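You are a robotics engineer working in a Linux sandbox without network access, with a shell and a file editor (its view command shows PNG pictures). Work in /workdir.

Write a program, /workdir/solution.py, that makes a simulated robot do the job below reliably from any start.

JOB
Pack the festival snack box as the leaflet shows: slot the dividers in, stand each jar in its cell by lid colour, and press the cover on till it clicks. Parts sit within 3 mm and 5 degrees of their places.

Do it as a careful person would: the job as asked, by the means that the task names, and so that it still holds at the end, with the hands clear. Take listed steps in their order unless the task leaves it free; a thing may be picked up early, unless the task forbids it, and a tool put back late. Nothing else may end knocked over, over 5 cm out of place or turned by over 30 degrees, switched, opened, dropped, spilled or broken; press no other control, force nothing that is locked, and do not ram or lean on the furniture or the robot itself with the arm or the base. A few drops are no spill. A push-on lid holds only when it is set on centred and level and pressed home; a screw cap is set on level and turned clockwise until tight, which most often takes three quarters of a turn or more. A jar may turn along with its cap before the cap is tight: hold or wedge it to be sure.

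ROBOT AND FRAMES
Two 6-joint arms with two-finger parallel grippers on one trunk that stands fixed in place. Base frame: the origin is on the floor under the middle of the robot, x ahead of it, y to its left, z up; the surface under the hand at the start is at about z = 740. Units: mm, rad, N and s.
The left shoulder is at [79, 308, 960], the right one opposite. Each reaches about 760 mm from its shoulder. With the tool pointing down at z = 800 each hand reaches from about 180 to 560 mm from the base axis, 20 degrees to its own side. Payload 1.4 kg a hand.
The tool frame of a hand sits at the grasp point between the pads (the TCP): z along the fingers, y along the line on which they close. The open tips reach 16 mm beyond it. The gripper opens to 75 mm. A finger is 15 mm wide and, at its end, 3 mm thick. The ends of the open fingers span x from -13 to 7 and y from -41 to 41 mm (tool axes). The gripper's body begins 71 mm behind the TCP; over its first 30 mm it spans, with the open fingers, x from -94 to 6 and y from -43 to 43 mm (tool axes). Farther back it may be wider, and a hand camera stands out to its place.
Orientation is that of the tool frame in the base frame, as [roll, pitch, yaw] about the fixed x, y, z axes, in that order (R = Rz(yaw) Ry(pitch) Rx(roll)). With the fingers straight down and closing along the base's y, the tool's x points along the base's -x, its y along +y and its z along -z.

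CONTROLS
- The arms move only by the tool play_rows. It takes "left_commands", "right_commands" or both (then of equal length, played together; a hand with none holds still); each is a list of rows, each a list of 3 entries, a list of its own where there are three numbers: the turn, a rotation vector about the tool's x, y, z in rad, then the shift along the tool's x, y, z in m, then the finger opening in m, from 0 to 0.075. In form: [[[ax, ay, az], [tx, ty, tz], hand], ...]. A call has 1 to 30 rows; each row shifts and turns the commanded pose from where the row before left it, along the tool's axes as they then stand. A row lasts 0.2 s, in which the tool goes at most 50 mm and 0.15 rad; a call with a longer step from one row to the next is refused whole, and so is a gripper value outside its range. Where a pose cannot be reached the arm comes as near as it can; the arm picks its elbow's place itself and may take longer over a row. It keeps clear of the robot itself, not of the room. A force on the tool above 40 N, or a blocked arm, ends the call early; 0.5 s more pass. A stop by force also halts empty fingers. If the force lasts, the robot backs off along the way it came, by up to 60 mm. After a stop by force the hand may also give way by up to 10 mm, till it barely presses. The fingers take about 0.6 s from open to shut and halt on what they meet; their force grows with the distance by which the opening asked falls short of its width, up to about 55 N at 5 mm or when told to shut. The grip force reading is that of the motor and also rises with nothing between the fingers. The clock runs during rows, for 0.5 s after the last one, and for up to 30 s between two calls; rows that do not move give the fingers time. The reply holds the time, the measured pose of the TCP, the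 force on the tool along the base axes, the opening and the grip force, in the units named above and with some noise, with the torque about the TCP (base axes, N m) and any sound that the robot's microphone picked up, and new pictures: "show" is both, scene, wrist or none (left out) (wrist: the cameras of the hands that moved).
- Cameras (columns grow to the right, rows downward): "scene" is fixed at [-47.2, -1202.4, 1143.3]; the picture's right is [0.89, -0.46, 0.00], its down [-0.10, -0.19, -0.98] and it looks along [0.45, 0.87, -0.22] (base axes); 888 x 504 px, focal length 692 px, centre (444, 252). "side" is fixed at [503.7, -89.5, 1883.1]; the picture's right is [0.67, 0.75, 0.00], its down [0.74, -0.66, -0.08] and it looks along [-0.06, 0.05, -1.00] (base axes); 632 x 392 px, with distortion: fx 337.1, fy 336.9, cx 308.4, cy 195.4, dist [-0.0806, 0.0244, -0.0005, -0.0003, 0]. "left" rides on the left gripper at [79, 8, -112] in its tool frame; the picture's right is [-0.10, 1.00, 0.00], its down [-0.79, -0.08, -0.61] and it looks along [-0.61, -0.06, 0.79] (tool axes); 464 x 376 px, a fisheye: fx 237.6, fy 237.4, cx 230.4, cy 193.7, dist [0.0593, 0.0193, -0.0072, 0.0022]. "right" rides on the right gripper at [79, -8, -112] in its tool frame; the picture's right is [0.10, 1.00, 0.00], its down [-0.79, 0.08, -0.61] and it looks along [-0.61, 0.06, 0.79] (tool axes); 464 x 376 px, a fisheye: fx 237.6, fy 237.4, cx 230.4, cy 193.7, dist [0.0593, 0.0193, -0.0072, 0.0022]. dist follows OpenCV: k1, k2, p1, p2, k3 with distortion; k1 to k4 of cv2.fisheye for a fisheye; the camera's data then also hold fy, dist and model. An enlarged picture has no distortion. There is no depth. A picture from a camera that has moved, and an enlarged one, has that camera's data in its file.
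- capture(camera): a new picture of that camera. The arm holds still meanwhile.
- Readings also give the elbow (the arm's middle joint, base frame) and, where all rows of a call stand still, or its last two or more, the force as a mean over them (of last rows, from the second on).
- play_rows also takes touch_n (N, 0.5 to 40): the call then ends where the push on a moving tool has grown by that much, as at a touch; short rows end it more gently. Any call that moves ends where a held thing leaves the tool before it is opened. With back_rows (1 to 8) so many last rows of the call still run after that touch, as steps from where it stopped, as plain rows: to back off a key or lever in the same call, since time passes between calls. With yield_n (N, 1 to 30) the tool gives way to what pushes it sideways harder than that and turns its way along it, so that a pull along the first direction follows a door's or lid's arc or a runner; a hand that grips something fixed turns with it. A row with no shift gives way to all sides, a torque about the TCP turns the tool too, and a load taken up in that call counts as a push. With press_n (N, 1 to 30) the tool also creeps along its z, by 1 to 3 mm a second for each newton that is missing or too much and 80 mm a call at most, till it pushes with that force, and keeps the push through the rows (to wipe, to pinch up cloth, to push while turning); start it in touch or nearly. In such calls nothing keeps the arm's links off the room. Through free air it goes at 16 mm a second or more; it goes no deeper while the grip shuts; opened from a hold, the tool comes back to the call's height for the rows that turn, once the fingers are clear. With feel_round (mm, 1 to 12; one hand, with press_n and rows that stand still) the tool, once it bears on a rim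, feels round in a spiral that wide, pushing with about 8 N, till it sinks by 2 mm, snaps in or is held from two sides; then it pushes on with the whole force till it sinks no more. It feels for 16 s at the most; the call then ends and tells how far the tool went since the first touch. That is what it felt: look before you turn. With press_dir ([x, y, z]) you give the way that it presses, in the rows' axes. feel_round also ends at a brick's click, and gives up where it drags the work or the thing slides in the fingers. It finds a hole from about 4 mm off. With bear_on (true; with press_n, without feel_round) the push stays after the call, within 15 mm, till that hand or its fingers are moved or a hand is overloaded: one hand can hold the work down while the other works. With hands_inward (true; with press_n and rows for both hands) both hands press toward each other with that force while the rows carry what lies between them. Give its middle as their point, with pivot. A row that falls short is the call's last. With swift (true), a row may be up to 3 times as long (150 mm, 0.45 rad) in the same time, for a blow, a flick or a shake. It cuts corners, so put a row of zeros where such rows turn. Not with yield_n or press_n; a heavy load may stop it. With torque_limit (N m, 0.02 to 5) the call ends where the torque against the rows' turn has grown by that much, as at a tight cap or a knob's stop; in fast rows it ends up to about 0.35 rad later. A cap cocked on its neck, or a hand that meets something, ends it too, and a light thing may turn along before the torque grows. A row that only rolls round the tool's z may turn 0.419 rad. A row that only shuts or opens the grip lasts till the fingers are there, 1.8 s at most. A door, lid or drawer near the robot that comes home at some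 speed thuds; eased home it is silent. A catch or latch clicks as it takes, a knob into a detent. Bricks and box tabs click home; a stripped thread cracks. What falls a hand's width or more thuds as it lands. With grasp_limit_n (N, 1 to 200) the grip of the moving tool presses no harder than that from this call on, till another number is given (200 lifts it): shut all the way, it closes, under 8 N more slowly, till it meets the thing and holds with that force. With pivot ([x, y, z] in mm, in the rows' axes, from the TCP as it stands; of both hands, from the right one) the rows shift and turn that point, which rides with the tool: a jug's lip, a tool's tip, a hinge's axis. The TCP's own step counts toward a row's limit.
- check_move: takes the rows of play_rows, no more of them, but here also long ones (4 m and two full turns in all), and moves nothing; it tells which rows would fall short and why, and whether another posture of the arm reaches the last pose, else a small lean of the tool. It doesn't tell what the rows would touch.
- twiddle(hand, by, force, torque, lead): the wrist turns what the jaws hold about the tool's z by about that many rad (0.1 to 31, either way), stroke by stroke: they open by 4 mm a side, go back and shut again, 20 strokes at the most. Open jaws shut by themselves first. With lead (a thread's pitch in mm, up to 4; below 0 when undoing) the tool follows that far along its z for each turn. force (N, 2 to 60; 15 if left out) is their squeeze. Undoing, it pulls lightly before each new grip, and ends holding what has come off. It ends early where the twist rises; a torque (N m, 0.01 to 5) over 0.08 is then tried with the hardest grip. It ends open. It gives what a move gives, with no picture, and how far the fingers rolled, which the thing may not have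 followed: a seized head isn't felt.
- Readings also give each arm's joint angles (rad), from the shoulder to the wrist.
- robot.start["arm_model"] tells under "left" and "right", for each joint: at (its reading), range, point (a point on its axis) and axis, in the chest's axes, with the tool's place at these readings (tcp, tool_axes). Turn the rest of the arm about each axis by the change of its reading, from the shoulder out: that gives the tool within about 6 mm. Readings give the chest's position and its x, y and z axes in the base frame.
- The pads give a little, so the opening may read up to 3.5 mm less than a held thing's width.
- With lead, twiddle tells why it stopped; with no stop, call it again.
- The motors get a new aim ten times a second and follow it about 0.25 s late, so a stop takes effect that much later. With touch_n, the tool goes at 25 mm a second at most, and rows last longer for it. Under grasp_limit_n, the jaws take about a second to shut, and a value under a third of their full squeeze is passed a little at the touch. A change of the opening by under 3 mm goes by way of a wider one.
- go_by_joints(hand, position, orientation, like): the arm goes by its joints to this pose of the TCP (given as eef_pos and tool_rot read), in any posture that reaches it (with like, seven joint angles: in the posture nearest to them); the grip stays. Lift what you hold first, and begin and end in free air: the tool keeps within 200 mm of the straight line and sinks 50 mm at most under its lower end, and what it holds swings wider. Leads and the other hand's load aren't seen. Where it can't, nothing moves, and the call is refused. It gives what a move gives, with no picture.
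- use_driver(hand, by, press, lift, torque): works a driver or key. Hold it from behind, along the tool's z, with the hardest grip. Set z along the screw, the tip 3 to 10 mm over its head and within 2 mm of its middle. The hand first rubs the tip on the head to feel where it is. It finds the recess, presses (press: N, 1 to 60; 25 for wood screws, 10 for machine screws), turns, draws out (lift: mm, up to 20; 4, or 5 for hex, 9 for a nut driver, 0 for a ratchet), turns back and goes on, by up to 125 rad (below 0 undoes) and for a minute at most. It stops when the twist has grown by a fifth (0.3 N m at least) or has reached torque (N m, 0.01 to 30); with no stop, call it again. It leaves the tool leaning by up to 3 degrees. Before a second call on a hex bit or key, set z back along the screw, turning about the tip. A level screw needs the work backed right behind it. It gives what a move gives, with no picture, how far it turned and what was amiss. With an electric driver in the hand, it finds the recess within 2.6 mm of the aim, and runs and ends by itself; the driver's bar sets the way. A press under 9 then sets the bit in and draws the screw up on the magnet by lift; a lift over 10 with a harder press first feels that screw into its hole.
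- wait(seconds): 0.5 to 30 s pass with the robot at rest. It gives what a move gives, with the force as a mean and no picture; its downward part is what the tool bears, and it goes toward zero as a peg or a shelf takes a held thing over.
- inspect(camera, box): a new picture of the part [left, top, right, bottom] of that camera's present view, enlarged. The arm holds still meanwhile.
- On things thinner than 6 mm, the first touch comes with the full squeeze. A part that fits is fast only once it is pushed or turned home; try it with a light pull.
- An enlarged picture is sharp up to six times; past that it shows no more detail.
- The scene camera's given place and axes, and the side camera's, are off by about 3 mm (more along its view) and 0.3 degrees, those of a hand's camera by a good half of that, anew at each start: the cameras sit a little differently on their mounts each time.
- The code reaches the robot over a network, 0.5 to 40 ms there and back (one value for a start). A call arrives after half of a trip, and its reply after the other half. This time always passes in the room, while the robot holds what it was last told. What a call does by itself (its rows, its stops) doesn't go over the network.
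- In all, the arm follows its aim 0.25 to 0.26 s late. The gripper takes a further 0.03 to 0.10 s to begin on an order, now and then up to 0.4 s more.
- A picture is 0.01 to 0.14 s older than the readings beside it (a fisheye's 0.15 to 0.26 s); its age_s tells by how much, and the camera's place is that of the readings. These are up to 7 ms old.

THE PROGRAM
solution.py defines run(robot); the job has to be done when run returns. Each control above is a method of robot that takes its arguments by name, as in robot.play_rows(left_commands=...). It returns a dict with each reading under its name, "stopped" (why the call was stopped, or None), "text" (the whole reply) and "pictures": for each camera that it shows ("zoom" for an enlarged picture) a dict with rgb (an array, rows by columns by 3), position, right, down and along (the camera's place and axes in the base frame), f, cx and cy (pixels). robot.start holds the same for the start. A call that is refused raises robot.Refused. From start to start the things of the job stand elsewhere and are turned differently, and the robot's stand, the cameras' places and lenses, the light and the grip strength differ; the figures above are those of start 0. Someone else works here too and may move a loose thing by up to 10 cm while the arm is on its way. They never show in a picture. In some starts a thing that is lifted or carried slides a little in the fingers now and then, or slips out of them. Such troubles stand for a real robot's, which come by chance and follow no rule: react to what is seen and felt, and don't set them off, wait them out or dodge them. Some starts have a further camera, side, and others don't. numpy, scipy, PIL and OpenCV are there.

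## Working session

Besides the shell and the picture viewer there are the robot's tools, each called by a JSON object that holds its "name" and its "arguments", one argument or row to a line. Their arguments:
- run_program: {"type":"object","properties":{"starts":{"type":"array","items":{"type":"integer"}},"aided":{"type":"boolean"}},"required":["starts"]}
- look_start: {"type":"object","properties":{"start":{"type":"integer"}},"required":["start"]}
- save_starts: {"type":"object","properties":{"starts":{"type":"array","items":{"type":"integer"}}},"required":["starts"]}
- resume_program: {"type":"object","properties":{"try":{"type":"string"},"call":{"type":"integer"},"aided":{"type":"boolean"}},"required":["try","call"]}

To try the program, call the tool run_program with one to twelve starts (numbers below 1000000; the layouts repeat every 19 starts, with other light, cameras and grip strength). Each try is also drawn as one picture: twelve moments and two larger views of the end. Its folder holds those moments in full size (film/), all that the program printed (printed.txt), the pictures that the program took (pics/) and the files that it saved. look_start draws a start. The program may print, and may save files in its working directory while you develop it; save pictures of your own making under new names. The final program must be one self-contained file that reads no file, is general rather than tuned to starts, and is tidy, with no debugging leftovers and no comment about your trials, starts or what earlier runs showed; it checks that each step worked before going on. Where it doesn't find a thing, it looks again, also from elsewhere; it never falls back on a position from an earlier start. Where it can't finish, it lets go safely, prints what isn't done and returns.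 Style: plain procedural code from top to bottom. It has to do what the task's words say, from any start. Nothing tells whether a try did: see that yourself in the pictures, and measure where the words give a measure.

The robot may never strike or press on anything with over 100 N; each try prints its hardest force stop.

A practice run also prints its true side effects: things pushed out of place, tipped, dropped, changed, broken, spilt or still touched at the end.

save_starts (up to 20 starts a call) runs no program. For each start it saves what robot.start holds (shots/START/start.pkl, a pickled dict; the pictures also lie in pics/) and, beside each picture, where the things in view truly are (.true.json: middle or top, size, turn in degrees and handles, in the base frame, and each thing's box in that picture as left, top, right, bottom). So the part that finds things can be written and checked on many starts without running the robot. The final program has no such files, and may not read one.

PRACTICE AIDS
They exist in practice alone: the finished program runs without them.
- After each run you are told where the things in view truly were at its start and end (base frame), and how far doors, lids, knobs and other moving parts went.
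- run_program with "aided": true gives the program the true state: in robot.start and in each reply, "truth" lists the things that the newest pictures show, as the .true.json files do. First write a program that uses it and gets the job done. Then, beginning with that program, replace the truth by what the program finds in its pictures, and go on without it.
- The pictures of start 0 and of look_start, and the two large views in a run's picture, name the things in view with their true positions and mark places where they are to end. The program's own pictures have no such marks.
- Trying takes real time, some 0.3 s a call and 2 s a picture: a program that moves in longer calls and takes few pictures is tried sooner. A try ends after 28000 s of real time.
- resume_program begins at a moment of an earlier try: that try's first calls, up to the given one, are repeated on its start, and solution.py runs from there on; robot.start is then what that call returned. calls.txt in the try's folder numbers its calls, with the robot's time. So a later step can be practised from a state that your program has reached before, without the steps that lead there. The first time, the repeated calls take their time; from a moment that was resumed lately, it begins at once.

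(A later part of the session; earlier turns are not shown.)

```bash
cd /workdir; cat src/p3*; cat src/p4*
```

```text
# ---------------------------------------------------------------- fitting a shape to a picture

def project(pic, P):
    return P[..., :2] / np.maximum(P[..., 2:], 1e-3) * pic['f'] + pic['centre']


def in_picture(pic, uv, margin=4):
    return np.all((uv > margin) & (uv < np.array(pic['rgb'].shape[1::-1]) - 1 - margin), -1)


def sample(image, uv):
    uv = np.clip(uv, -1e4, 1e4).astype(np.float32)
    return cv2.remap(image, uv[..., 0], uv[..., 1], cv2.INTER_LINEAR, borderMode=cv2.BORDER_REPLICATE)


def tint(rgb):
    return -np.diff(np.log(rgb + 8.0))


def likeness(tints, paint):
    odd = np.maximum(np.maximum(LOWEST[paint] - tints, tints - HIGHEST[paint]), 0).sum(-1)
    return np.exp(-(odd / 0.15) ** 2)


def cast(pic, scene, uv):
    """The paint and the number of the solid that each pixel sees. scene: (pose in the camera's frame, shape) pairs."""
    rays = np.c_[(uv - pic['centre']) / pic['f'], np.ones(len(uv))]
    unit = rays / length(rays, 1)[:, None]
    depth, paint, owner = np.full(len(uv), 1e6), np.zeros(len(uv), int), np.full(len(uv), -1)
    for number, (T, piece) in enumerate((T, piece) for T, shape in scene for piece in shape):
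        middle = apply(T, piece['middle'])
        near = np.flatnonzero((unit @ middle) ** 2 > middle @ middle - piece['radius'] ** 2)
        if len(near):
            normals = piece['planes'][:, :3] @ T[:3, :3].T
            slope = rays[near] @ normals.T + 1e-12
            meet = (normals @ T[:3, 3] - piece['planes'][:, 3]) / slope
            enter = np.where(slope < 0, meet, -1e9).max(1)
            hit = (enter > 0) & (enter < np.where(slope > 0, meet, 1e9).min(1)) & (enter < depth[near])
            depth[near[hit]], paint[near[hit]], owner[near[hit]] = enter[hit], piece['paint'], number
    return paint, owner


def outline(pic, T, shape, others):
    """The visible marks on a shape's outline: places, pixels, outward normals, and the paints inside and outside."""
    marks = np.vstack([np.c_[piece['marks'], np.full(len(piece['marks']), i)] for i, piece in enumerate(shape)])
    view = marks[:, :3] - inv(T)[:3, 3]
    P = apply(T, marks[:, :3])
    uv = project(pic, P)
    keep = (np.sum(view * marks[:, 6:9], 1) * np.sum(view * marks[:, 9:12], 1) < 0) & (P[:, 2] > 20) & in_picture(pic, uv)
    marks, view, uv = marks[keep], view[keep], uv[keep]
    across = np.cross(view, marks[:, 3:6])
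    across *= np.sign(np.sum(across * (marks[:, 6:9] + marks[:, 9:12]), 1))[:, None]
    normal = (across @ T[:3, :3].T)[:, :2]
    normal /= length(normal, 1)[:, None] + 1e-9
    seen = cast(pic, [(T, shape)] + others, np.vstack([uv + k * normal for k in (-1.6, -0.2, 0.5, 2.5)]))
    paint, owner = (a.reshape(4, len(uv)) for a in seen)
    keep = ((owner[1] == marks[:, 12]) & (paint[0] == paint[1]) & (paint[1] != paint[2]) & (paint[2] == paint[3])
            & (paint[2] != PAINT_NUMBER['hand']))
    return marks[keep, :3], uv[keep], normal[keep], paint[1, keep], paint[2, keep]


def edge_scores(pic, uv, normal, inner, outer, reach):
    """How well each place along the normals looks like the step from the inner paint to the outer, and where it lies."""
    steps = np.arange(-reach - 3, reach + 4)
    line = uv[:, None] + steps[:, None] * normal[:, None]
    along = normal[:, None, ::-1] * [1, -1]
    rgb = np.mean([sample(pic['rgb'], line + k * along) for k in (-1.5, -0.5, 0.5, 1.5)], 0)
    inside, outside = (rgb[:, 1:-5] + rgb[:, 2:-4]) / 2, (rgb[:, 4:-2] + rgb[:, 5:-1]) / 2
    way = (USUAL[inner] - USUAL[outer]) * [1, 0.6]
    step = np.sum((tint(inside) - tint(outside)) * (way / (length(way, 1)[:, None] + 1e-9))[:, None], 2)
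    brighter = np.log((inside.sum(2) + 24) / (outside.sum(2) + 24))
    alike, lit = length(way, 1)[:, None] < 0.1, np.isin(inner, LIT)[:, None]
    step = np.where(lit, np.maximum(step * ~alike, brighter), np.where(alike, np.abs(brighter), step))
    score = (np.tanh(np.maximum(step - 0.04, 0) / 0.2) * likeness(tint(inside), inner[:, None])
             * (0.6 + 0.4 * likeness(tint(outside), outer[:, None])))
    slope = correlate1d(length(rgb[:, 2:] - rgb[:, :-2], 2), [0.2, 0.6, 0.2], axis=1)
    before, here, after = slope[:, 1:-3], slope[:, 2:-2], slope[:, 3:-1]
    peak = (here >= before) & (here > after)
    return score * peak, steps[3:-3] + peak * 0.5 * (before - after) / np.minimum(before - 2 * here + after, -1e-6)


def best_match(score, J, z, scale):
    """A search by a shrinking cloud of guesses for the change of z that puts most marks on an edge."""
    rng = np.random.default_rng(0)
    score, J = score[::len(J) // 250 + 1], J[::len(J) // 250 + 1]
    cloud = rng.normal(size=(1500, len(z))) * 1.3 * scale
    for blur in np.geomspace(max(0.35 * np.median(length(J, 1)) * scale, 1.2), 1.0, 6):
        width = int(2 * blur) + 1
        padded = np.pad(score, ((0, 0), (width + 1, width + 1)))
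        soft = np.max([np.roll(padded, k, 1) * np.exp(-0.5 * (k / blur) ** 2) for k in range(-width, width + 1)], 0)
        at = np.clip(np.rint(cloud @ J.T).astype(int) + soft.shape[1] // 2, 0, soft.shape[1] - 1)
        merit = soft[np.arange(len(J)), at].mean(1) - 0.004 * np.sum((z + cloud) ** 2, 1)
        best = cloud[np.argsort(-merit)[:60]]
        pick = rng.integers(60, size=(3, 900))
        cloud = np.vstack([best, best[pick[0] // 3] + 0.5 * (best[pick[1]] - best[pick[2]])])
    return best[0]


def fit(views, shape, spread):
    """Moves a shape onto its outline in one or more views, by z times the columns of spread (one sigma each).

    A view is a picture, the shape's pose in the camera's frame, and the other things in that frame.
    Gives z, the information on it, the visible marks, and which of them lie on an edge.
    """
    unit = np.eye(spread.shape[1])
    z = np.zeros(len(unit))
    for scale in (1.0, 0.3, 0, 0):
        outlines = [(pic, T, *outline(pic, T @ twist(spread @ z), shape, others)) for pic, T, others in views]
        marks = np.vstack([traced[2] for traced in outlines])
        if len(marks) < 8:
            return dict(z=z, info=0 * unit, marks=marks, good=np.zeros(len(marks), bool))
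        nudges = [twist(spread @ (z + 0.01 * e)) for e in unit]
        J = np.hstack([[np.sum((project(pic, apply(T @ nudge, X)) - uv) * normal, 1) / 0.01 for nudge in nudges]
                       for pic, T, X, uv, normal, _, _ in outlines]).T
        sway = np.percentile(length(J, 1), 70) * scale
        score, exact = np.hstack([edge_scores(pic, *traced, int(np.clip(3 * sway + 3, 6, 90)))
                                  for pic, _, X, *traced in outlines if len(X)])
        dz = best_match(score, J, z, scale) if sway > 0.8 else 0 * z
        rows, noise = np.arange(len(J)), 0.5 ** 2 * max(1.0, len(J) / 25)
        for slack in (3.0, 2.0, 1.5, 1.2, 1.0):
            miss = exact - (J @ dz)[:, None]
            k = np.argmax(score * np.exp(-0.5 * (miss / (1.5 * slack)) ** 2), 1)
            weight = score[rows, k] / (1 + (miss[rows, k] / slack) ** 2) ** 2
            info = J.T @ (J * weight[:, None]) / noise
            dz = np.linalg.solve(info + unit, J.T @ (weight * exact[rows, k]) / noise - z)
        z = z + dz
    good = (score[rows, k] > 0.2) & (np.abs(exact[rows, k] - J @ dz) < 1.5)
    for o, i in zip(outlines, np.split(rows, np.cumsum([len(o[2]) for o in outlines]))): o[0]['dbg'] = (o[3] + o[4] * (J @ dz)[i, None], good[i], o[2], (exact[rows, k] - J @ dz)[i], o[5], o[6], o[4])  # DEV
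    return dict(z=z, info=info, marks=marks, good=good)


def share_of(found, kind):
    """The share of the marks that lie on an edge. A divider looks alike all along, so each quarter of it must be there."""
    share = found['good'].sum() / max(len(found['good']), 1)
    if kind not in HALF_LENGTH:
        return share
    quarter = np.digitize(found['marks'][:, 0] / HALF_LENGTH[kind], [-0.5, 0, 0.5])
    return min(share, 1.7 * np.min((np.bincount(quarter, found['good'], 4) + 3) / (np.bincount(quarter, None, 4) + 3)))


# ---------------------------------------------------------------- what is known: the Kalman filter

# A joint's true angle differs from its reading by terms that go with: nothing, the load, the angle, the lead, chance.
JOINT_TERMS = np.radians([[0] * 6, [0] * 6, [0] * 6, [-0.21, -0.12, -0.08, -0.1, -0.16, -0.1], [0] * 6]).ravel()
JOINT_SIGMA = np.radians([[1.7] * 6, [0, 0.1, 0.1, 0.6, 0.6, 0], [0.4] * 6, [0.06] * 6, [0.15] * 6]).ravel()
SLIDE = [3.0, 0.3, 3.0, 0.01, 0.05, 0.01]


def camera_frame(shot):
    return frame(Rotation.from_matrix(np.c_[shot['right'], shot['down'], shot['along']]).as_matrix(), shot['position'])


def new_world(robot):
    w = dict(robot=robot, arm={}, value={}, at={}, parent={}, P=np.zeros((0, 0)),
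             wanted={}, kind={}, doubts={}, lost_at={}, packed={}, fixtures=[], heard='')
    for hand in HANDS:
        q = read_joints(robot.start, hand)
        lens = inv(forward(hand, q)) @ camera_frame(robot.start['pictures'][hand])
        w['arm'][hand] = dict(q=q, command=forward(hand, q), lead=np.zeros(6), gap=75.0, width=75.0, lens=lens, holds=None,
                              weight=0.0)
        set_state(w, hand + ' shoulder', shift(*SHOULDER[hand]), [4, 4, 10, 0.004, 0.004, 0.004])
        set_state(w, hand + ' joints', JOINT_TERMS.copy(), JOINT_SIGMA)
        set_state(w, hand + ' camera', lens, [1.8, 1.8, 2.2, 0.004, 0.004, 0.004], hand)
    return w


def set_state(w, name, value, sigma, parent=None, H=None):
    """Gives an entry a new value with this uncertainty, beside what it takes over from other entries through H."""
    if name not in w['at']:
        w['at'][name] = slice(len(w['P']), len(w['P']) + len(sigma))
        w['P'] = np.pad(w['P'], (0, len(sigma)))
    at, P = w['at'][name], w['P']
    H = np.zeros((len(sigma), len(P))) if H is None else np.pad(H, ((0, 0), (0, len(P) - H.shape[1])))
    shared = H @ P
    P[at], P[:, at] = shared, shared.T
    P[at, at] = shared @ H.T
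    w['value'][name], w['parent'][name] = value, parent
    loosen(w, name, sigma)


def loosen(w, name, sigma):
    """Adds uncertainty to an entry: in its own axes, or for a held part in those of the tool, about the pads."""
    spread = np.diag(sigma)
    if name in w['kind'] and w['parent'][name]:
        spread = adjoint(inv(w['value'][name]) @ shift(*PAD)) @ spread
    w['P'][w['at'][name], w['at'][name]] += spread @ spread.T


def own_sigma(T, sigma):
    """An uncertainty along a part, across it and up, turned into the part's own axes."""
    R = (shift(yaw=-yaw_of(T)) @ T)[:3, :3]
    return np.sqrt(np.square(sigma) @ block_diag(R, R) ** 2)


def set_resting(w, name, T, sigma):
    set_state(w, name, T, own_sigma(T, sigma))


def joint_terms(hand, q, lead):
    factors = (np.ones(6), weight_torques(hand, q) - [0, 10, 6, 0, 0, 0], q, np.clip(lead / band(hand, q), -1, 1), np.ones(6))
    return np.hstack([np.diag(factor) for factor in factors])


def locate(w, name):
    """The pose of a hand, a camera or a part, and how it moves, in its own axes, with the filter's entries."""
    if name is None:
        return np.eye(4), np.zeros((6, len(w['P'])))
    if name in HANDS:
        terms = joint_terms(name, w['arm'][name]['q'], w['arm'][name]['lead'])
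        q = w['arm'][name]['q'] + terms @ w['value'][name + ' joints']
        parent, at, own = name + ' shoulder', w['at'][name + ' joints'], shift(*-SHOULDER[name]) @ forward(name, q)
        moves = block_diag(own[:3, :3].T, own[:3, :3].T) @ jacobian(name, q) @ terms
    else:
        parent, at, own, moves = w['parent'][name], w['at'][name], w['value'][name], np.eye(6)
    T, H = locate(w, parent)
    H = adjoint(inv(own)) @ H
    H[:, at] += moves
    return T @ own, H


def pose(w, name):
    return locate(w, name)[0]


def relate(w, seen_from, name):
    (A, HA), (B, HB) = locate(w, seen_from), locate(w, name)
    return inv(A) @ B, HB - adjoint(inv(B) @ A) @ HA


def place_of(w, name):
    return inv(pose(w, 'box')) @ pose(w, name)


def correct(w, H, spread, z, info):
    """Takes in a measurement: what H describes was found at spread @ z, where spread @ spread.T was its covariance."""
    gain = w['P'] @ H.T @ np.linalg.inv(spread).T
    unit = np.eye(len(z))
    P = w['P'] - gain @ (unit - np.linalg.inv(unit + info)) @ gain.T
    w['P'] = (P + P.T) / 2
    change = gain @ z
    for name, value in w['value'].items():
        step = change[w['at'][name]]
        w['value'][name] = value @ twist(step) if value.ndim == 2 else value + step


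def note_joints(w, hand, q, lead):
    """Takes in a new posture; the chance term of the joints' errors fades with the way gone."""
    arm = w['arm'][hand]
    kept = np.exp(-0.03 - length(q - arm['q']) / 0.6)
    at = slice(w['at'][hand + ' joints'].stop - 6, w['at'][hand + ' joints'].stop)
    w['value'][hand + ' joints'][-6:] *= kept
    w['P'][at] *= kept
    w['P'][:, at] *= kept
    w['P'][at, at] += np.diag(JOINT_SIGMA[-6:] ** 2) * (1 - kept ** 2)
    arm.update(q=q, lead=lead)


def scene_of(w, pic, without=None):
    """All known parts and both hands in the camera's frame."""
    to_camera = inv(pose(w, pic['camera']) @ pic['turn'])
    parts = [(pose(w, name), kind) for name, kind in w['kind'].items() if name != without]
    return ([(to_camera @ T, shape_of(kind, T)) for T, kind in parts]
            + [(to_camera @ pose(w, hand), pic['hands'][hand]) for hand in HANDS])


def measure(w, pic, name, least=None, count=10, surprise=6.0):
    """Looks for a part near its known place. Where enough of its outline is there, the filter takes that in."""
    kind, (T, H) = w['kind'][name], relate(w, pic['camera'], name)
    blur = np.diag([0.15, 0.15, 0.15, 0.001, 0.001, 0.001]) ** 2
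    spread = np.linalg.cholesky(H @ w['P'] @ H.T + blur)
    found = fit([(pic, inv(pic['turn']) @ T, scene_of(w, pic, name))], shape_of(kind, pose(w, name)), spread)
    share, least = share_of(found, kind), least or (0.6 if kind in COLOURS else 0.45)
    seen = share >= least and found['good'].sum() >= count and length(found['z']) < surprise
    pic.setdefault('fits', []).append((name, seen, dict(found, share=share, count=found['good'].sum(), marks=len(found['good'])), pic.pop('dbg', None)))  # DEV
    if seen:
        correct(w, H, spread, found['z'], found['info'])
        pic['seen'].add(name)
    elif len(found['good']) >= 25 and share < 0.35 and length(T[:3, 3]) < 400:
        pic['missed'].add(name)
    return seen


def measure_all(w, pic):
    """Measures every known part, the box first. A held part that is not where it was may have slid in the fingers."""
    eye = pose(w, pic['camera'])[:3, 3]
    for name in sorted(w['kind'], key=lambda name: (name != 'box', length(pose(w, name)[:3, 3] - eye))):
        if not w['parent'][name]:
            measure(w, pic, name)
        elif not measure(w, pic, name, surprise=3.5):
            loosen(w, name, SLIDE)
            measure(w, pic, name)


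def picture_of(w, hand, shot):
    arm = w['arm'][hand]
    return dict(rgb=shot['rgb'].astype(np.float32), f=shot['f'], centre=np.array([shot['cx'], shot['cy']]) - 0.5,
                camera=hand + ' camera', turn=inv(forward(hand, arm['q']) @ arm['lens']) @ camera_frame(shot),
                hands={h: hand_shape(w['arm'][h]['width']) for h in HANDS}, seen=set(), missed=set())


def forget(w, name):
    w['lost_at'][name] = np.r_[pose(w, name)[:2, 3], BOARD]
    del w['kind'][name]


def look(w, hand, toward=None, half=150):
    """Takes a picture with a hand's camera, measures the known parts in it and looks for the missing ones."""
    whole = w['robot'].start['pictures'][hand]
    middle = np.array([whole['cx'], 0])
    if toward is not None:
        ray = apply(inv(pose(w, hand + ' camera')), toward)
        middle = [whole['cx'], whole['cy']] + whole['f'] * np.arccos(ray[2] / length(ray)) * ray[:2] / (length(ray[:2]) + 1e-9)
    u, v = np.clip(middle, half, np.array(whole['rgb'].shape[1::-1]) - half).astype(int).tolist()
    reply = w['robot'].inspect(camera=hand, box=[u - half, v - half, u + half, v + half])
    pic = picture_of(w, hand, reply['pictures']['zoom'])
    measure_all(w, pic)
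    w['doubts'].update(dict.fromkeys(pic['seen'], 0))
    for name in sorted(pic['missed'] - pic['seen'] - {'box'} - set(w['packed'])) if toward is None else ():
        w['doubts'][name] += 2 if w['kind'][name] in COLOURS else 1
        if w['doubts'][name] >= 2 and not w['parent'][name]:
            forget(w, name)
    pic['eye'] = pose(w, pic['camera']) @ pic['turn']
    discover(w, pic)
    pic['scene'] = scene_of(w, pic)
    return pic
```

```bash
cd /workdir; cat src/p5*
```

```text
# ---------------------------------------------------------------- moving

SAG = np.radians([0, -0.25, -0.05, -0.17, 0, 0])
DRAG = 0.88                   # share of the band by which a moving joint trails
STIFFNESS = np.array([80, 80, 80, 10, 10, 10]) * 1000.0
CRUISE = BOARD + 145
FINGER = np.array([(x, y, 16 - h) for h in (0, 8, 16, 26, 36, 48, 61, 76)
                   for x, thick in ((-2 - 0.75 * h, 0.35), (2.5 - 0.4 * h, 0.35), (7, 0.1)) for y in (0, 3.5 + thick * h)])
GRIPPER_BODY = corners((-94, -44, 6), (-58, -20, 20, 58), (-71, -110))
CAMERA_BODY = corners((-16, 0, 16), (-16, 16), (-16, 0, 16))


class Slipped(Exception):
    """The part has left the fingers."""


def joints_for(w, hand, T, rough=False):
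    """The joint readings at which the tool truly is at T."""
    true = inverse(hand, shift(*SHOULDER[hand]) @ inv(w['value'][hand + ' shoulder']) @ T)
    errors = w['value'][hand + ' joints']
    return true - (errors[:6] if rough else joint_terms(hand, true - errors[:6], np.zeros(6)) @ errors)


def note_reply(w, hand, reply):
    arm = w['arm'][hand]
    q = read_joints(reply, hand)
    note_joints(w, hand, q, inverse(hand, arm['command']) - SAG - q)
    arm.update(width=reply[hand + '_width'], force=np.array(reply[hand + '_force']))
    w['heard'] += str(reply.get('heard', ''))


def reset_commands(w):
    """After a stop the commanded poses are not known; this sets them to where the tools are."""
    for hand, arm in w['arm'].items():
        arm['command'] = forward(hand, arm['q'])
        try:
            note_reply(w, hand, w['robot'].go_by_joints(
                hand=hand, position=arm['command'][:3, 3].tolist(),
                orientation=Rotation.from_matrix(arm['command'][:3, :3]).as_euler('xyz').tolist()))
        except w['robot'].Refused:
            pass


def play(w, hand, aims):
    """Commands these joint angles in turn, and lets the arm come to rest. False if the robot stopped short."""
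    arm, steps, done = w['arm'][hand], [], True
    for aim in aims:
        goal = forward(hand, aim + SAG + arm['weight'] * jacobian(hand, aim, PAD)[2] / STIFFNESS)
        way = untwist(inv(arm['command']) @ goal)
        for left in range(int(max(length(way[:3]) / 48, length(way[3:]) / 0.145)) + 1, 0, -1):
            steps.append((untwist(inv(arm['command']) @ goal) / left / [1000, 1000, 1000, 1, 1, 1]).round(4))
            arm['command'] = arm['command'] @ frame(rot(steps[-1][3:]), steps[-1][:3] * 1000)
    rows = [[step[3:].tolist(), step[:3].tolist(), arm['gap'] / 1000] for step in steps + [np.zeros(6)] * 3]
    while rows and done:
        reply = w['robot'].play_rows(**{hand + '_commands': rows[:30]})
        note_reply(w, hand, reply)
        rows, done = rows[30:], not reply['stopped'] and 'out of reach' not in reply['text']
    if not done:
        reset_commands(w)
    if arm['holds'] and arm['width'] < 0.3 * arm['grip']['width']:
        forget(w, arm['holds'])
        arm.update(holds=None, weight=0.0)
        raise Slipped
    return done


def set_gap(w, hand, gap):
    w['arm'][hand]['gap'] = gap
    play(w, hand, [])


def leg(w, hand, start, goal, speed, straight=True):
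    """Joint angles, one set a row, that ease the tool from start to goal. speed: mm a row at the most."""
    way = untwist(inv(start) @ goal)
    share = np.linspace(0, 1, int(1.5 * max(length(way[:3]) / speed, length(way[3:]) / 0.13)) + 4)[1:, None]
    share = share ** 2 * (3 - 2 * share)
    if straight:
        return [joints_for(w, hand, start @ twist(way * s)) for s in share]
    return list(joints_for(w, hand, start) * (1 - share) + joints_for(w, hand, goal) * share)


def follow(w, hand, path, wiggle=0.0):
    """Takes the joints along a path, each led by what its friction takes. A wiggle of the wrist helps a part to slide in."""
    arm, aims = w['arm'][hand], []
    lead = arm['lead'] - arm['weight'] * jacobian(hand, arm['q'], PAD)[2] / STIFFNESS
    sense = np.clip(lead / band(hand, arm['q']) / DRAG, -1, 1)
    wiggle = np.broadcast_to(wiggle, len(path))
    for row, (last, q) in enumerate(itertools.pairwise([joints_for(w, hand, pose(w, hand))] + path)):
        sense = np.clip(sense + (q - last) / 0.0015, -1, 1)
        if wiggle[row]:
            sense[3:] = np.minimum(wiggle[row], [9, 9, 1.4]) * (-1) ** ((row + np.arange(3)) // 2) * (row < len(path) - 1)
        aims.append(q + sense * DRAG * (band(hand, q) - w['value'][hand + ' joints'][18:24]))
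    return play(w, hand, aims)


def move(w, hand, goal, speed=15.0, wiggle=0.0):
    return follow(w, hand, leg(w, hand, pose(w, hand), goal, speed), wiggle)


def misfit(T, goal, points):
    """How far the points lie from where they would be at the goal: sideways, and in height."""
    miss = apply(T, points) - apply(goal, points)
    return length(miss[:, :2], 1).max(), np.abs(miss[:, 2]).max()


def settle(w, hand, goal, points, within):
    """Brings these points of the tool to the goal. A fading to and fro of the command frees the wrist from its friction."""
    bias = np.zeros(6)
    for _ in range(5):
        here = pose(w, hand)
        sideways, height = misfit(here, goal, points)
        if sideways < within and height < 3.5:
            return True
        if sideways > 6 or height > 3.5:
            move(w, hand, goal, 3)
            continue
        q = joints_for(w, hand, here)
        J = np.vstack([jacobian(hand, q, point)[:3] * [[1], [1], [0.2]] for point in points]) / np.sqrt(len(points))
        J = np.vstack([J, 20 * jacobian(hand, q)[3:]])
        miss = J @ (joints_for(w, hand, goal) - q)
        free = np.array([1, 0, 0, 1, 1, 1])
        for least in ([2, 0, 0, 0, 0, 0], 0.3, 0):
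            step = np.linalg.lstsq(J * free, miss, rcond=1e-6)[0]
            free = free * (np.abs(step) * length(J, 0) >= least)
        swings = np.r_[np.repeat(np.linspace(1.4, 0.7, 6) * (-1) ** np.arange(6), 2), 0]
        play(w, hand, [q + step + (swing * band(hand, q) - bias) * free for swing in swings])
        bias += 0.4 * (joints_for(w, hand, pose(w, hand)) - q - step) * free
    return False


def hand_points(w, hand, gap):
    """Points on the fingers, the gripper's body and the camera, in the tool's frame."""
    finger = FINGER + [0, gap / 2, 0]
    return np.vstack([finger, finger * [1, -1, 1], GRIPPER_BODY, CAMERA_BODY + w['arm'][hand]['lens'][:3, 3]])


def obstacles(w, without=None):
    """The planes that bound each thing standing about."""
    return w['fixtures'] + [piece['planes'] @ inv(w['value'][name]) for name, kind in w['kind'].items()
                            if name != without and w['parent'][name] is None for piece in BULK[kind]]


def clearance(points, things):
    if not things:
        return np.inf
    planes = np.vstack(things)
    firsts = np.cumsum([0] + [len(thing) for thing in things[:-1]])
    return np.maximum.reduceat(points @ planes[:, :3].T + planes[:, 3], firsts, axis=1).min()


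def raised(T, height):
    return shift(z=max(height - T[2, 3], 0)) @ T


def backed(tool, distance):
    """The tool drawn back upward, in the plane between its fingers."""
    up = [0, 0, 1] - tool[2, 1] * tool[:3, 1]
    return shift(*up * distance / length(up)) @ tool


def rest_pose(hand):
    return frame(tool_axes(0.9 * SIDE[hand]), SHOULDER[hand] + [130, 200 * SIDE[hand], 20])


def travel_height(w, hand, start, end):
    """The height at which the hand and its load pass over everything, however they swing on the way."""
    points, held = hand_points(w, hand, 75), w['arm'][hand]['holds']
    if held:
        points = np.vstack([points, apply(w['value'][held], BLOCK[w['kind'][held]]['points'])])
    postures = np.linspace(inverse(hand, raised(start, CRUISE)), inverse(hand, raised(end, CRUISE)), 12)
    return CRUISE + max(BOARD + KNOB_TOP + 8 - min(apply(forward(hand, q), points)[:, 2].min() for q in postures), 0)


def travel(w, hand, goal):
    """Takes the hand to the goal over the top of everything."""
    for _ in range(3):
        here = pose(w, hand)
        if length((here - goal)[:2, 3]) < 10 and length(untwist(inv(here) @ goal)[3:]) < 0.1:
            return move(w, hand, goal, 25)
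        height = travel_height(w, hand, here, goal)
        start, end = raised(here, height), raised(goal, height)
        path = leg(w, hand, here, start, 35) if here[2, 3] < height - 5 else []
        path += leg(w, hand, start, end, 42, straight=False)
        path += leg(w, hand, end, goal, 25) if goal[2, 3] < height else []
        if follow(w, hand, path):
            return True
    return False


def park(w, hand):
    if length((pose(w, hand) - rest_pose(hand))[:3, 3]) > 40:
        travel(w, hand, rest_pose(hand))


def strain(w, hand, T):
    """How awkward a pose is for the arm; infinite out of reach."""
    q = joints_for(w, hand, T, rough=True)
    if np.any(q < JOINT_RANGE[0]) or np.any(q > JOINT_RANGE[1]):
        return np.inf
    return (max(-0.6 - q[2], 0) / 0.3) ** 2 + q[4] ** 2 + 0.1 * q[5] ** 2


def view_pose(w, hand, point, distance, turn, tilt, things):
    """The steepest pose from which the hand's camera sees the point past the fingers, or None."""
    heading = np.arctan2(*(point - SHOULDER[hand])[1::-1]) + turn
    for tilt in np.arange(tilt, 0.95, 0.05):
        R = tool_axes(heading, tilt)
        T = frame(R, point - R @ (w['arm'][hand]['lens'][:3, 3] + distance * np.array([-0.31, 0, 0.95])))
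        T = raised(T, BOARD + 110)
        if strain(w, hand, T) < 1.5 and clearance(apply(T, hand_points(w, hand, 75)), things) > 25:
            return T
    return None


def view(w, hand, point, distance, turn=0.0, tilt=0.0):
    """Goes and looks at a point. Gives the picture, or None if the hand has no view of it."""
    goal = view_pose(w, hand, np.array(point), distance, turn, tilt, obstacles(w))
    if goal is None:
        return None
    park(w, OTHER[hand])
    w['arm'][hand]['gap'] = 75.0
    travel(w, hand, goal)
    return look(w, hand)


def watch(w, hand, point):
    """Brings the other hand's camera to where it sees this hand's work from the side. False if there is no such place."""
    helper, held = OTHER[hand], w['arm'][hand]['holds']
    busy = [(hand, piece) for piece in hand_shape(75)] + ([(held, BLOCK[w['kind'][held]])] if held else [])
    things = obstacles(w) + [piece['planes'] @ inv(pose(w, name)) - [0, 0, 0, 45] for name, piece in busy]
    for distance in (380, 430, 480, 540):
        goal = view_pose(w, helper, point, distance, 0, 0.65, things)
        if goal is not None:
            w['arm'][helper]['gap'] = 75.0
            if length((pose(w, helper) - goal)[:3, 3]) > 20:
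                travel(w, helper, goal)
            return True
    return False
```

```bash
cd /workdir; cat src/p6*; cat src/p7*
```

```text
# ---------------------------------------------------------------- finding the parts

GRID = 2.0
GRID_X, GRID_Y = np.arange(150, 870, GRID), np.arange(-700, 800, GRID)
# Seen from above, each kind is a patch: its height, its half sizes, and the step in which its turn is tried.
PATCH = dict(box=(15, 84, 113, 0.1), cover=(2, 92, 122, 0.035), long=(28, 115, 1.5, 0.025), short=(16, 86, 5, 0.06),
             **{'flat long': (14, 109, 7, 0.04), 'flat short': (14, 84, 11, 0.06)}, **dict.fromkeys(COLOURS, (49, 21, 21, np.pi)))

# What it takes to believe in a part: the uncertainty of its patch, the share and count of marks on edges, the distance.
PROOF = dict(dict.fromkeys(COLOURS, ([3, 3, 0, 0, 0, 0], 0.8, 24, 450)),
             box=([15, 15, 0, 0, 0, 0.08], 0.5, 150, 800), cover=([4, 4, 0, 0, 0, 0.03], 0.55, 150, 480),
             long=([2, 2, 0, 0, 0, 0.02], 0.6, 65, 450), short=([6, 4, 0, 0, 0, 0.04], 0.65, 60, 450))


def evidence(pic, kind):
    """How much each pixel looks like a part of this kind."""
    rgb = cv2.GaussianBlur(pic['rgb'], (0, 0), 0.8)
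    tints = tint(rgb)
    if kind == 'flat long':
        uneven = cv2.morphologyEx(np.log(rgb.min(2) + 8), cv2.MORPH_GRADIENT, np.ones((5, 5)))
        return (1 - np.tanh(np.maximum(uneven - 0.03, 0) / 0.1)) * likeness(tints, PAINT_NUMBER['bright'])
    if kind in ('long', 'cover'):
        level = np.log(rgb.min(2) + 8) if kind == 'long' else np.ascontiguousarray(tints[..., 1])
        ridge = np.tanh(cv2.morphologyEx(level, cv2.MORPH_TOPHAT, np.ones((11, 11))) / 0.2)
        return ridge * likeness(tints, PAINT_NUMBER['bright' if kind == 'long' else 'gold'])
    paint = PAINT_NUMBER[kind if kind in COLOURS else 'gold' if kind == 'box' else 'orange']
    return likeness(tints, paint) * np.clip(tints @ USUAL[paint] / (USUAL[paint] @ USUAL[paint]) / 0.6, 0, 1)


def stencil(kind, yaw):
    """Weights that reward evidence on the kind's patch and punish it just around."""
    _, half_x, half_y, _ = PATCH[kind]
    size = int(np.hypot(half_x, half_y) / GRID) + 6
    x, y = np.mgrid[-size:size + 1, -size:size + 1] * GRID
    beyond = np.maximum(np.abs(x * np.cos(yaw) + y * np.sin(yaw)) - half_x, np.abs(y * np.cos(yaw) - x * np.sin(yaw)) - half_y)
    if kind in COLOURS:
        beyond = np.hypot(x, y) - half_x
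    if kind == 'cover':
        beyond = np.abs(beyond) - 2.5
    on, around = beyond < 0.5, (beyond > 4) & (beyond < 10)
    return (on / on.sum() - 0.8 * around / around.sum()).astype(np.float32)


def candidates(pics, kind, height):
    """Where the pictures may show this kind's patch at this height: the match and the patch's pose, the best first."""
    _, half_x, half_y, step = PATCH[kind]
    ground = np.stack(np.meshgrid(GRID_X, GRID_Y, [BOARD + height], indexing='ij'), -1)[:, :, 0]
    pixels = [(pic, project(pic, apply(inv(pic['eye']), ground))) for pic in pics]
    chart = np.mean([sample(evidence(pic, kind).astype(np.float32), uv) * in_picture(pic, uv) for pic, uv in pixels], 0)
    best, best_yaw = np.full(chart.shape, -1.0), np.zeros(chart.shape)
    for yaw in np.arange(-np.pi / 2, np.pi / 2, step):
        match = cv2.filter2D(chart, -1, stencil(kind, yaw), borderType=cv2.BORDER_CONSTANT)
        best_yaw[match > best] = yaw
        best = np.maximum(best, match)
    found = []
    while best.max() > 0.2 / len(pics) and len(found) < 8:
        at = np.unravel_index(best.argmax(), best.shape)
        found.append((best[at], shift(*ground[at], best_yaw[at])))
        near = np.abs(apply(inv(found[-1][1]), ground))
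        best[(near[..., 0] < 1.5 * half_x) & (near[..., 1] < half_y + 12)] = -1
    return found


def by_notches(pic, T):
    """Shifts a long divider onto the three notches in its top edge. None if they are not there."""
    x, y = np.arange(-135, 136), np.arange(-7, 7.5, 0.5)
    strip = np.stack(np.meshgrid(x, y, [DIVIDER_HEIGHT]), -1)[:, :, 0]
    uv = project(pic, apply(inv(pic['eye']) @ T, strip))
    level = cv2.blur(np.log(sample(pic['rgb'], uv).min(2) + 8), (3, 3))
    depth = cv2.dilate(np.minimum(np.roll(level, 7, 1), np.roll(level, -7, 1)) - level, np.ones((7, 1)))
    weakest = np.min([np.roll(depth, k * int(PITCH), 1) for k in (-1, 0, 1)], 0) * (np.abs(x) < 25)
    row, column = np.unravel_index(cv2.blur(weakest, (1, 7)).argmax(), weakest.shape)
    return T @ shift(x[column], y[row]) if weakest[row, column] > 0.08 and in_picture(pic, uv).all() else None


def overlaps(w, kind, T):
    """Whether a part at T would stand in a known one."""
    core = apply(T, np.vstack([FEET[kind] * share + [0, 0, 10] for share in (0, 0.2, 0.4, 0.6)]))
    return any(clearance(core, [BLOCK[other]['planes'] @ inv(pose(w, name))]) < 5 for name, other in w['kind'].items())


def missing(w, kind=None):
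    return [name for name in w['wanted'] if name not in w['kind'] and kind in (None, w['wanted'][name])]


def discover(w, pic):
    """Looks in a picture for missing parts that stand on the board. It takes more views to find a lost divider or cover."""
    for kind, (sigma, share, count, farthest) in PROOF.items():
        names = [name for name in missing(w, kind) if kind in COLOURS or name not in w['lost_at']]
        for _, patch in candidates([pic], kind, PATCH[kind][0]) if names else ():
            T = patch @ shift(z=-PATCH[kind][0])
            T = by_notches(pic, T) if kind == 'long' else T
            if T is None or not names or overlaps(w, kind, T) or length((T - pic['eye'])[:3, 3]) > farthest:
                continue
            set_state(w, names[0], T, sigma)
            w['kind'][names[0]], w['doubts'][names[0]] = kind, 0
            if measure(w, pic, names[0], share, count):
                names.pop(0)
            else:
                del w['kind'][names[0]]


def fallen_guesses(w, pics, kind):
    """Poses in which a part of this kind may lie, each with its uncertainty."""
    if kind in COLOURS:
        turns = [shift(yaw=yaw) @ rolled(roll) for roll in (0.7, np.pi / 2) for yaw in np.arange(0, 6.2, 1 / roll)]
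        ways, sigma = {kind: [np.eye(4)] + turns}, [5, 5, 5, 0.17, 0.17, 0.17]
    elif kind == 'cover':
        ways, sigma = {kind: [np.eye(4)]}, [4, 4, 5, 0.06, 0.06, 0.03]
    else:
        rolls = {kind: (0, -0.5, 0.5), 'flat ' + kind: (-1.7, -1.2, 1.2, 1.7)}
        ways, sigma = {patch: map(rolled, angles) for patch, angles in rolls.items()}, [7, 3, 4, 0.15, 0.08, 0.03]
    for patch, turns in ways.items():
        alike = [BLOCK[kind]['planes'] @ inv(pose(w, name)) for name in w['kind'] if w['kind'][name] == kind]
        spots, kept = [spot for height in range(3, 90, 9) for spot in candidates(pics, patch, height)], []
        for _, T in sorted(spots, key=lambda spot: -spot[0]):
            if all(length((inv(T) @ other)[:3, 3] / [PATCH[patch][1] + 10, PATCH[patch][2] + 10, 40]) > 1 for other in kept):
                kept.append(T)
        for T, turn in itertools.product([T for T in kept if clearance(T[None, :3, 3], alike) > 4][:4], turns):
            own = turn @ shift(z=-PATCH[patch][0])
            yield T @ own, adjoint(inv(own)) * sigma


def body_texture(pic, T):
    """How uneven the picture is where the snacks of a jar at T would be."""
    uv = project(pic, apply(inv(pic['eye']) @ T, corners((-8, 0, 8), (-8, 0, 8), range(8, 24, 2))))
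    return np.std(np.log(sample(pic['rgb'], uv[None]).sum(2) + 24))


def discover_fallen(w, pics, name):
    """Looks in several views of one spot for a part in any attitude and at any height."""
    kind, tried = w['wanted'][name], []
    for T, spread in fallen_guesses(w, pics, kind):
        for scale in (1, 0.4):
            found = fit([(pic, inv(pic['eye']) @ T, pic['scene']) for pic in pics], shape_of(kind, T), scale * spread)
            T, share = T @ twist(scale * spread @ found['z']), share_of(found, kind)
            if share < 0.3:
                break
        merit = share * found['good'].sum() ** 0.25
        if kind in COLOURS:
            merit *= 1 + 0.3 * np.tanh(np.median([body_texture(pic, T) for pic in pics]) / 0.1)
        if apply(T, BLOCK[kind]['points'])[:, 2].min() > BOARD - 5:
            tried.append((merit, share, found['good'].sum(), T, [pic.pop('dbg', None) for pic in pics]))
    return sorted(tried, key=lambda t: -t[0])


def nearer_hand(point):
    return min(HANDS, key=lambda hand: length(point - SHOULDER[hand]))


def search(w, points, kind=None, distance=330.0):
    """Looks at these points, and then again from other sides, until no part of this kind is missing."""
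    for (turn, tilt), point in itertools.product(((0, 0), (0.6, 0.2), (-0.6, 0.1)), points):
        if missing(w, kind):
            view(w, nearer_hand(point), point, distance, turn, tilt)
    return not missing(w, kind)


def find_box(w):
    """Finds the box and calibrates both arms on it. From then on its place counts as exact, and all else is told from it."""
    w['wanted'] = {'box': 'box'}
    if not search(w, [np.array([x, y, BOARD]) for x in (520, 380, 640) for y in (80, -120, 280, -320)], distance=450):
        return False
    for hand in HANDS:
        for distance, turn, tilt in ((330, 0, 0.1), (230, 0.7 * SIDE[hand], 0), (230, -0.6 * SIDE[hand], 0)):
            view(w, hand, pose(w, 'box')[:3, 3], distance, turn, tilt)
    H = locate(w, 'box')[1]
    correct(w, H, np.linalg.cholesky(H @ w['P'] @ H.T + 1e-10 * np.eye(6)), np.zeros(6), 1e6 * np.eye(6))
    return True


def find_parts(w, kind=None):
    """Looks for the missing parts: where they were lost from sight, and then all round the box."""
    lost_at = [w['lost_at'][name] for name in missing(w, kind) if name in w['lost_at']]
    around = [(-90, -230), (-90, -370), (70, -350), (70, -210), (-160, 1), (-140, 270), (0, 270), (0, 0), (-60, 430), (0, -500)]
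    return search(w, lost_at, kind) or search(w, [apply(pose(w, 'box'), [x, y, 0]) for x, y in around], kind)


def note_fixtures(w):
    """Notes the cleats round the box, the racks in which the dividers stand, and the area that the kit takes up."""
    blocks = [('box', piece) for piece in SHAPES['box'] if piece['paint'] == PAINT_NUMBER['hand']]
    blocks += [(name, solid(corners((-6, 6), (-7.5, 7.5), (0, 6)) + [share * HALF_LENGTH[kind], 0, 0], 'board', False))
               for name, kind in w['kind'].items() if kind in HALF_LENGTH for share in (-0.4, 0.4)]
    w['fixtures'] += [piece['planes'] @ inv(pose(w, name)) for name, piece in blocks]
    w['area'] = ConvexHull(np.vstack([apply(pose(w, name), FEET[kind])[:, :2] for name, kind in w['kind'].items()])).equations


# ---------------------------------------------------------------- reading the leaflet

def panel_outlines(w, pic):
    """The corners of each dark four-sided patch behind the box: top left, top right, bottom right, bottom left."""
    camera = inv(pose(w, 'box')) @ pic['eye']
    whiteness = cv2.GaussianBlur(pic['rgb'].min(2), (0, 0), 0.8)
    for level in np.geomspace(45, 200, 12):
        mask = cv2.morphologyEx((whiteness < level).astype(np.uint8), cv2.MORPH_OPEN, np.ones((3, 3)))
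        for contour in cv2.findContours(mask, cv2.RETR_LIST, cv2.CHAIN_APPROX_SIMPLE)[0]:
            hull = cv2.convexHull(contour)
            quad = cv2.approxPolyDP(hull, 0.025 * cv2.arcLength(hull, True), True)[:, 0].astype(np.float32)
            if len(quad) == 4 and cv2.contourArea(contour) > max(1200, 0.85 * cv2.contourArea(hull)):
                rays = np.c_[(quad - pic['centre']) / pic['f'], np.ones(4)] @ camera[:3, :3].T
                if np.all(rays[:, 0] > 0.05):
                    left, up = (rays[:, 1:] / rays[:, :1]).T
                    by_height = np.argsort(-up)
                    yield quad[sorted(by_height[:2], key=lambda i: -left[i]) + sorted(by_height[2:], key=lambda i: left[i])]


def read_panel(pic, quad):
    """The lid colours in the leaflet's view from above, far row first and from the left. None for any other patch."""
    frame_corners = np.float32([(1, 1), (1, -1), (-1, -1), (-1, 1)]) * np.float32(BOX[:2])
    warp = cv2.getPerspectiveTransform(frame_corners, quad)
    crossings = corners((PITCH / 2, -PITCH / 2), (PITCH, 0, -PITCH), (0,))[:, :2]
    patch = corners((-1, 0, 1), (-1, 0, 1), (0,))[:, :2]
    spots = np.vstack([CELLS[:, None] + 8 * patch, crossings[:, None] + 4 * patch, 1.15 * frame_corners[:, None] + patch])
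    tints = tint(sample(cv2.GaussianBlur(pic['rgb'], (0, 0), 0.8), cv2.perspectiveTransform(spots, warp)))
    hues = USUAL[[PAINT_NUMBER[colour] for colour in COLOURS]]
    votes = np.argmax((tints[:-4] - np.median(tints[-4:], (0, 1))) @ hues.T / length(hues, 1), 2)
    lids, between = votes[:len(CELLS)], votes[len(CELLS):]
    if np.all(lids == lids[:, :1]) and np.mean(between == COLOURS.index('yellow')) > 0.9 and len(set(lids[:, 0])) > 2:
        return [COLOURS[vote] for vote in lids[:, 0]]
    return None


def read_leaflet(w):
    """Looks along the leaflet behind the box until its view from above can be read."""
    for y, tilt, hand in itertools.product((0, 150, -150, 300), (0.45, 0.7), HANDS[::-1]):
        pic = view(w, hand, apply(pose(w, 'box'), [BOX[0] + 60, y, 40]), 300, 0.4 * SIDE[hand], tilt)
        for quad in panel_outlines(w, pic) if pic else ():
            colours = read_panel(pic, quad)
            if colours:
                return colours
    return None


# ---------------------------------------------------------------- choosing grasps

def grip(axes, point, closing, width, gap, cost):
    """A way to hold a part. closing marks the part's axes that the pads may close along; gap is the opening before."""
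    return dict(tool=frame(axes, point - axes @ PAD), closing=np.array(closing), width=width, gap=gap, cost=cost)


def divider_grips(on_top, across):
    """By the top edge at these places along it, or across the width if the divider lies flat."""
    grips = [grip(tool_axes(0, tilt), [x, 0, 20.5], [0, 1, 0], 3, 20, 2 * tilt ** 2 + (x / 60) ** 2 + (x > 0))
             for tilt in np.arange(0, 0.75, 0.1) for x in on_top]
    return grips + [grip(rot([np.pi / 2, 0, 0]) @ tool_axes(heading, tilt), [side * x, 0, DIVIDER_HEIGHT / 2], [0, 0, 1],
                         DIVIDER_HEIGHT, 39, 10 * tilt ** 2 + (x / 50) ** 2)
                    for heading in (0, np.pi) for tilt in (-0.3, 0, 0.3, 0.6) for x in across for side in (-1, 1)]


GRIPS = dict.fromkeys(COLOURS, [grip(tool_axes(0, tilt), [0, 0, 44.5], [1, 1, 0], 44, 53, 2 * tilt ** 2 + (tilt < 0))
                                for tilt in np.r_[-15, -12, -9:10, 12, 15, 18] / 10])
GRIPS.update(long=divider_grips((-20, -42, -74, 20), (20, 74, 92, 107)), short=divider_grips((0, -52), (12, 52, 66, 78)),
             cover=[grip(tool_axes(heading, tilt), [0, 0, 58], [1, 1, 0], 30, 55, 2 * tilt ** 2)
                    for heading in np.arange(12) * np.pi / 12 for tilt in np.arange(0, 0.75, 0.1)])


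def grasp_at(w, hand, tool, gap, things, may_sink):
    """The cost of a pose of the open hand. Fingertips that would sink into the board are lifted onto it."""
    cost = strain(w, hand, tool) if tool[2, 2] < -0.5 else np.inf
    if cost == np.inf:
        return dict(cost=cost)
    points = apply(tool, hand_points(w, hand, gap))
    sunk = max(BOARD - points[:, 2].min(), 0)
    room = clearance(points + [0, 0, sunk], things)
    if room < -1 or points[:, 2].min() < BOARD - may_sink:
        return dict(cost=np.inf)
    cost = max(cost, strain(w, hand, backed(tool, 38))) + (max(7 - room, 0) / 3) ** 2 + 5 * tool[2, 1] ** 2
    return dict(cost=cost, tool=shift(z=sunk) @ tool, gap=gap, on_board=sunk > 0)


def grasps(w, name, T, leans=()):
    """For each hand and grip, the easiest grasp of the part at T. By its top edge a divider may be held leaning."""
    kind, things, found = w['kind'][name], obstacles(w, name), {}
    turns = [shift(yaw=turn) for turn in np.linspace(0, 2 * np.pi, 24 if kind in COLOURS else 2, endpoint=False)]
    for hand, (number, way) in itertools.product(HANDS, enumerate(GRIPS[kind])):
        best = dict(cost=np.inf)
        for lean in [0] + [side * lean for lean in leans for side in (-1, 1) if way['width'] < 10]:
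            cost = way['cost'] + min(50 * abs(lean), 8 + 5 * abs(lean))
            gap, leaning = way['gap'] + 65 * max(abs(lean) - 0.15, 0), T @ rolled(lean)
            for turn in turns if cost < best['cost'] else ():
                grasp = grasp_at(w, hand, leaning @ turn @ way['tool'], gap, things, 14 if way['closing'][2] else -3)
                if cost + grasp['cost'] < best['cost']:
                    found[hand, number] = best = dict(grasp, cost=cost + grasp['cost'], lean=abs(lean))
    return found


def free_spots(w, name):
    """Spots on the board among the parts' first places with room for a jar, those between the arms first."""
    box = pose(w, 'box')
    things = obstacles(w, name) + [BLOCK['box']['planes'] @ inv(box)]
    points = apply(box, corners(range(-200, 100, 20), range(-400, 400, 20), (0,)))
    spots = []
    for point in sorted(points, key=lambda point: max(length(point - SHOULDER[hand]) for hand in HANDS)):
        if (np.max(w['area'] @ [*point[:2], 1]) < -JAR[0] and clearance(point[None], things) > 2 * JAR[0]
                and all(length(point - spot) > 70 for spot in spots)):
            spots.append(point)
    return [shift(*spot) for spot in spots[:12]]


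def ledges(w, name):
    """Poses of a divider that lies flat across a near corner of the box or the cover, its top edge outward."""
    found = []
    for support, kind in w['kind'].items():
        if kind in ('box', 'cover'):
            T, top = pose(w, support), BLOCK[kind]['points'][:, 2].max()
            for corner, skew in itertools.product(FEET[kind], (0, -0.35, 0.35)):
                outward = np.arctan2(*np.sign(corner[1::-1])) + skew
                ledge = T @ shift(*corner[:2], top + 1.5, outward + np.pi / 2) @ shift(y=40) @ rolled(np.pi / 2)
                above = apply(ledge, corners(np.linspace(-1.1, 1.1, 25) * HALF_LENGTH[w['kind'][name]], (0,), (-10, 14, 38)))
                if apply(T, corner)[0] < T[0, 3] and clearance(above, obstacles(w, name)) > 0:
                    found.append(ledge)
    return found


def stopovers(w, name):
    """Where a part can be left to be gripped anew: the places for the last stop, and those for a stop before that."""
    if w['kind'][name] in HALF_LENGTH:
        yield from [ledges(w, name)] * 2
    elif w['kind'][name] in COLOURS:
        spots = free_spots(w, name)
        yield spots
        yield spots + [T @ shift(z=JAR[0], yaw=turn) @ rolled(np.pi / 2) @ shift(z=-JAR[1] / 2)
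                       for T in spots[::2] for turn in np.arange(4) * np.pi / 2]


def best_transfer(w, name, source, puts):
    """The easiest way to take the part at source with a hand and a grip that can also put it down."""
    takes = grasps(w, name, source, (0.2, 0.4, 0.6, 0.75) if source[2, 2] < 0.99 else ())
    plans = [dict(cost=take['cost'] + puts[hand, number]['cost'], name=name, hand=hand, grip=GRIPS[w['kind'][name]][number],
                  take=take, put=puts[hand, number]) for (hand, number), take in takes.items() if (hand, number) in puts]
    return min(plans, key=lambda plan: plan['cost'], default=None)


def plan_transfer(w, names, place):
    """The next transfer on the way of one of these parts to a place in the box: straight there, else to a stopover."""
    def puts_at(name, T, onward=0.0):
        found = grasps(w, name, T, () if onward else np.arange(1, 6) * 0.03)
        return {key: dict(put, cost=put['cost'] + onward, place=inv(pose(w, 'box')) @ T, last=not onward)
                for key, put in found.items()}

    puts = {name: puts_at(name, pose(w, 'box') @ place) for name in names}
    plans = [plan for name in names if (plan := best_transfer(w, name, pose(w, name), puts[name]))]
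    if plans:
        return min(plans, key=lambda plan: plan['cost'])
    for name in names:
        for stops in stopovers(w, name):
            ways = [way for T in stops if (onward := best_transfer(w, name, T, puts[name]))
                    for way in puts_at(name, T, onward['cost']).items()]
            puts[name] = dict(sorted(ways, key=lambda way: -way[1]['cost']))
            if plan := best_transfer(w, name, pose(w, name), puts[name]):
                return plan
    return None
```

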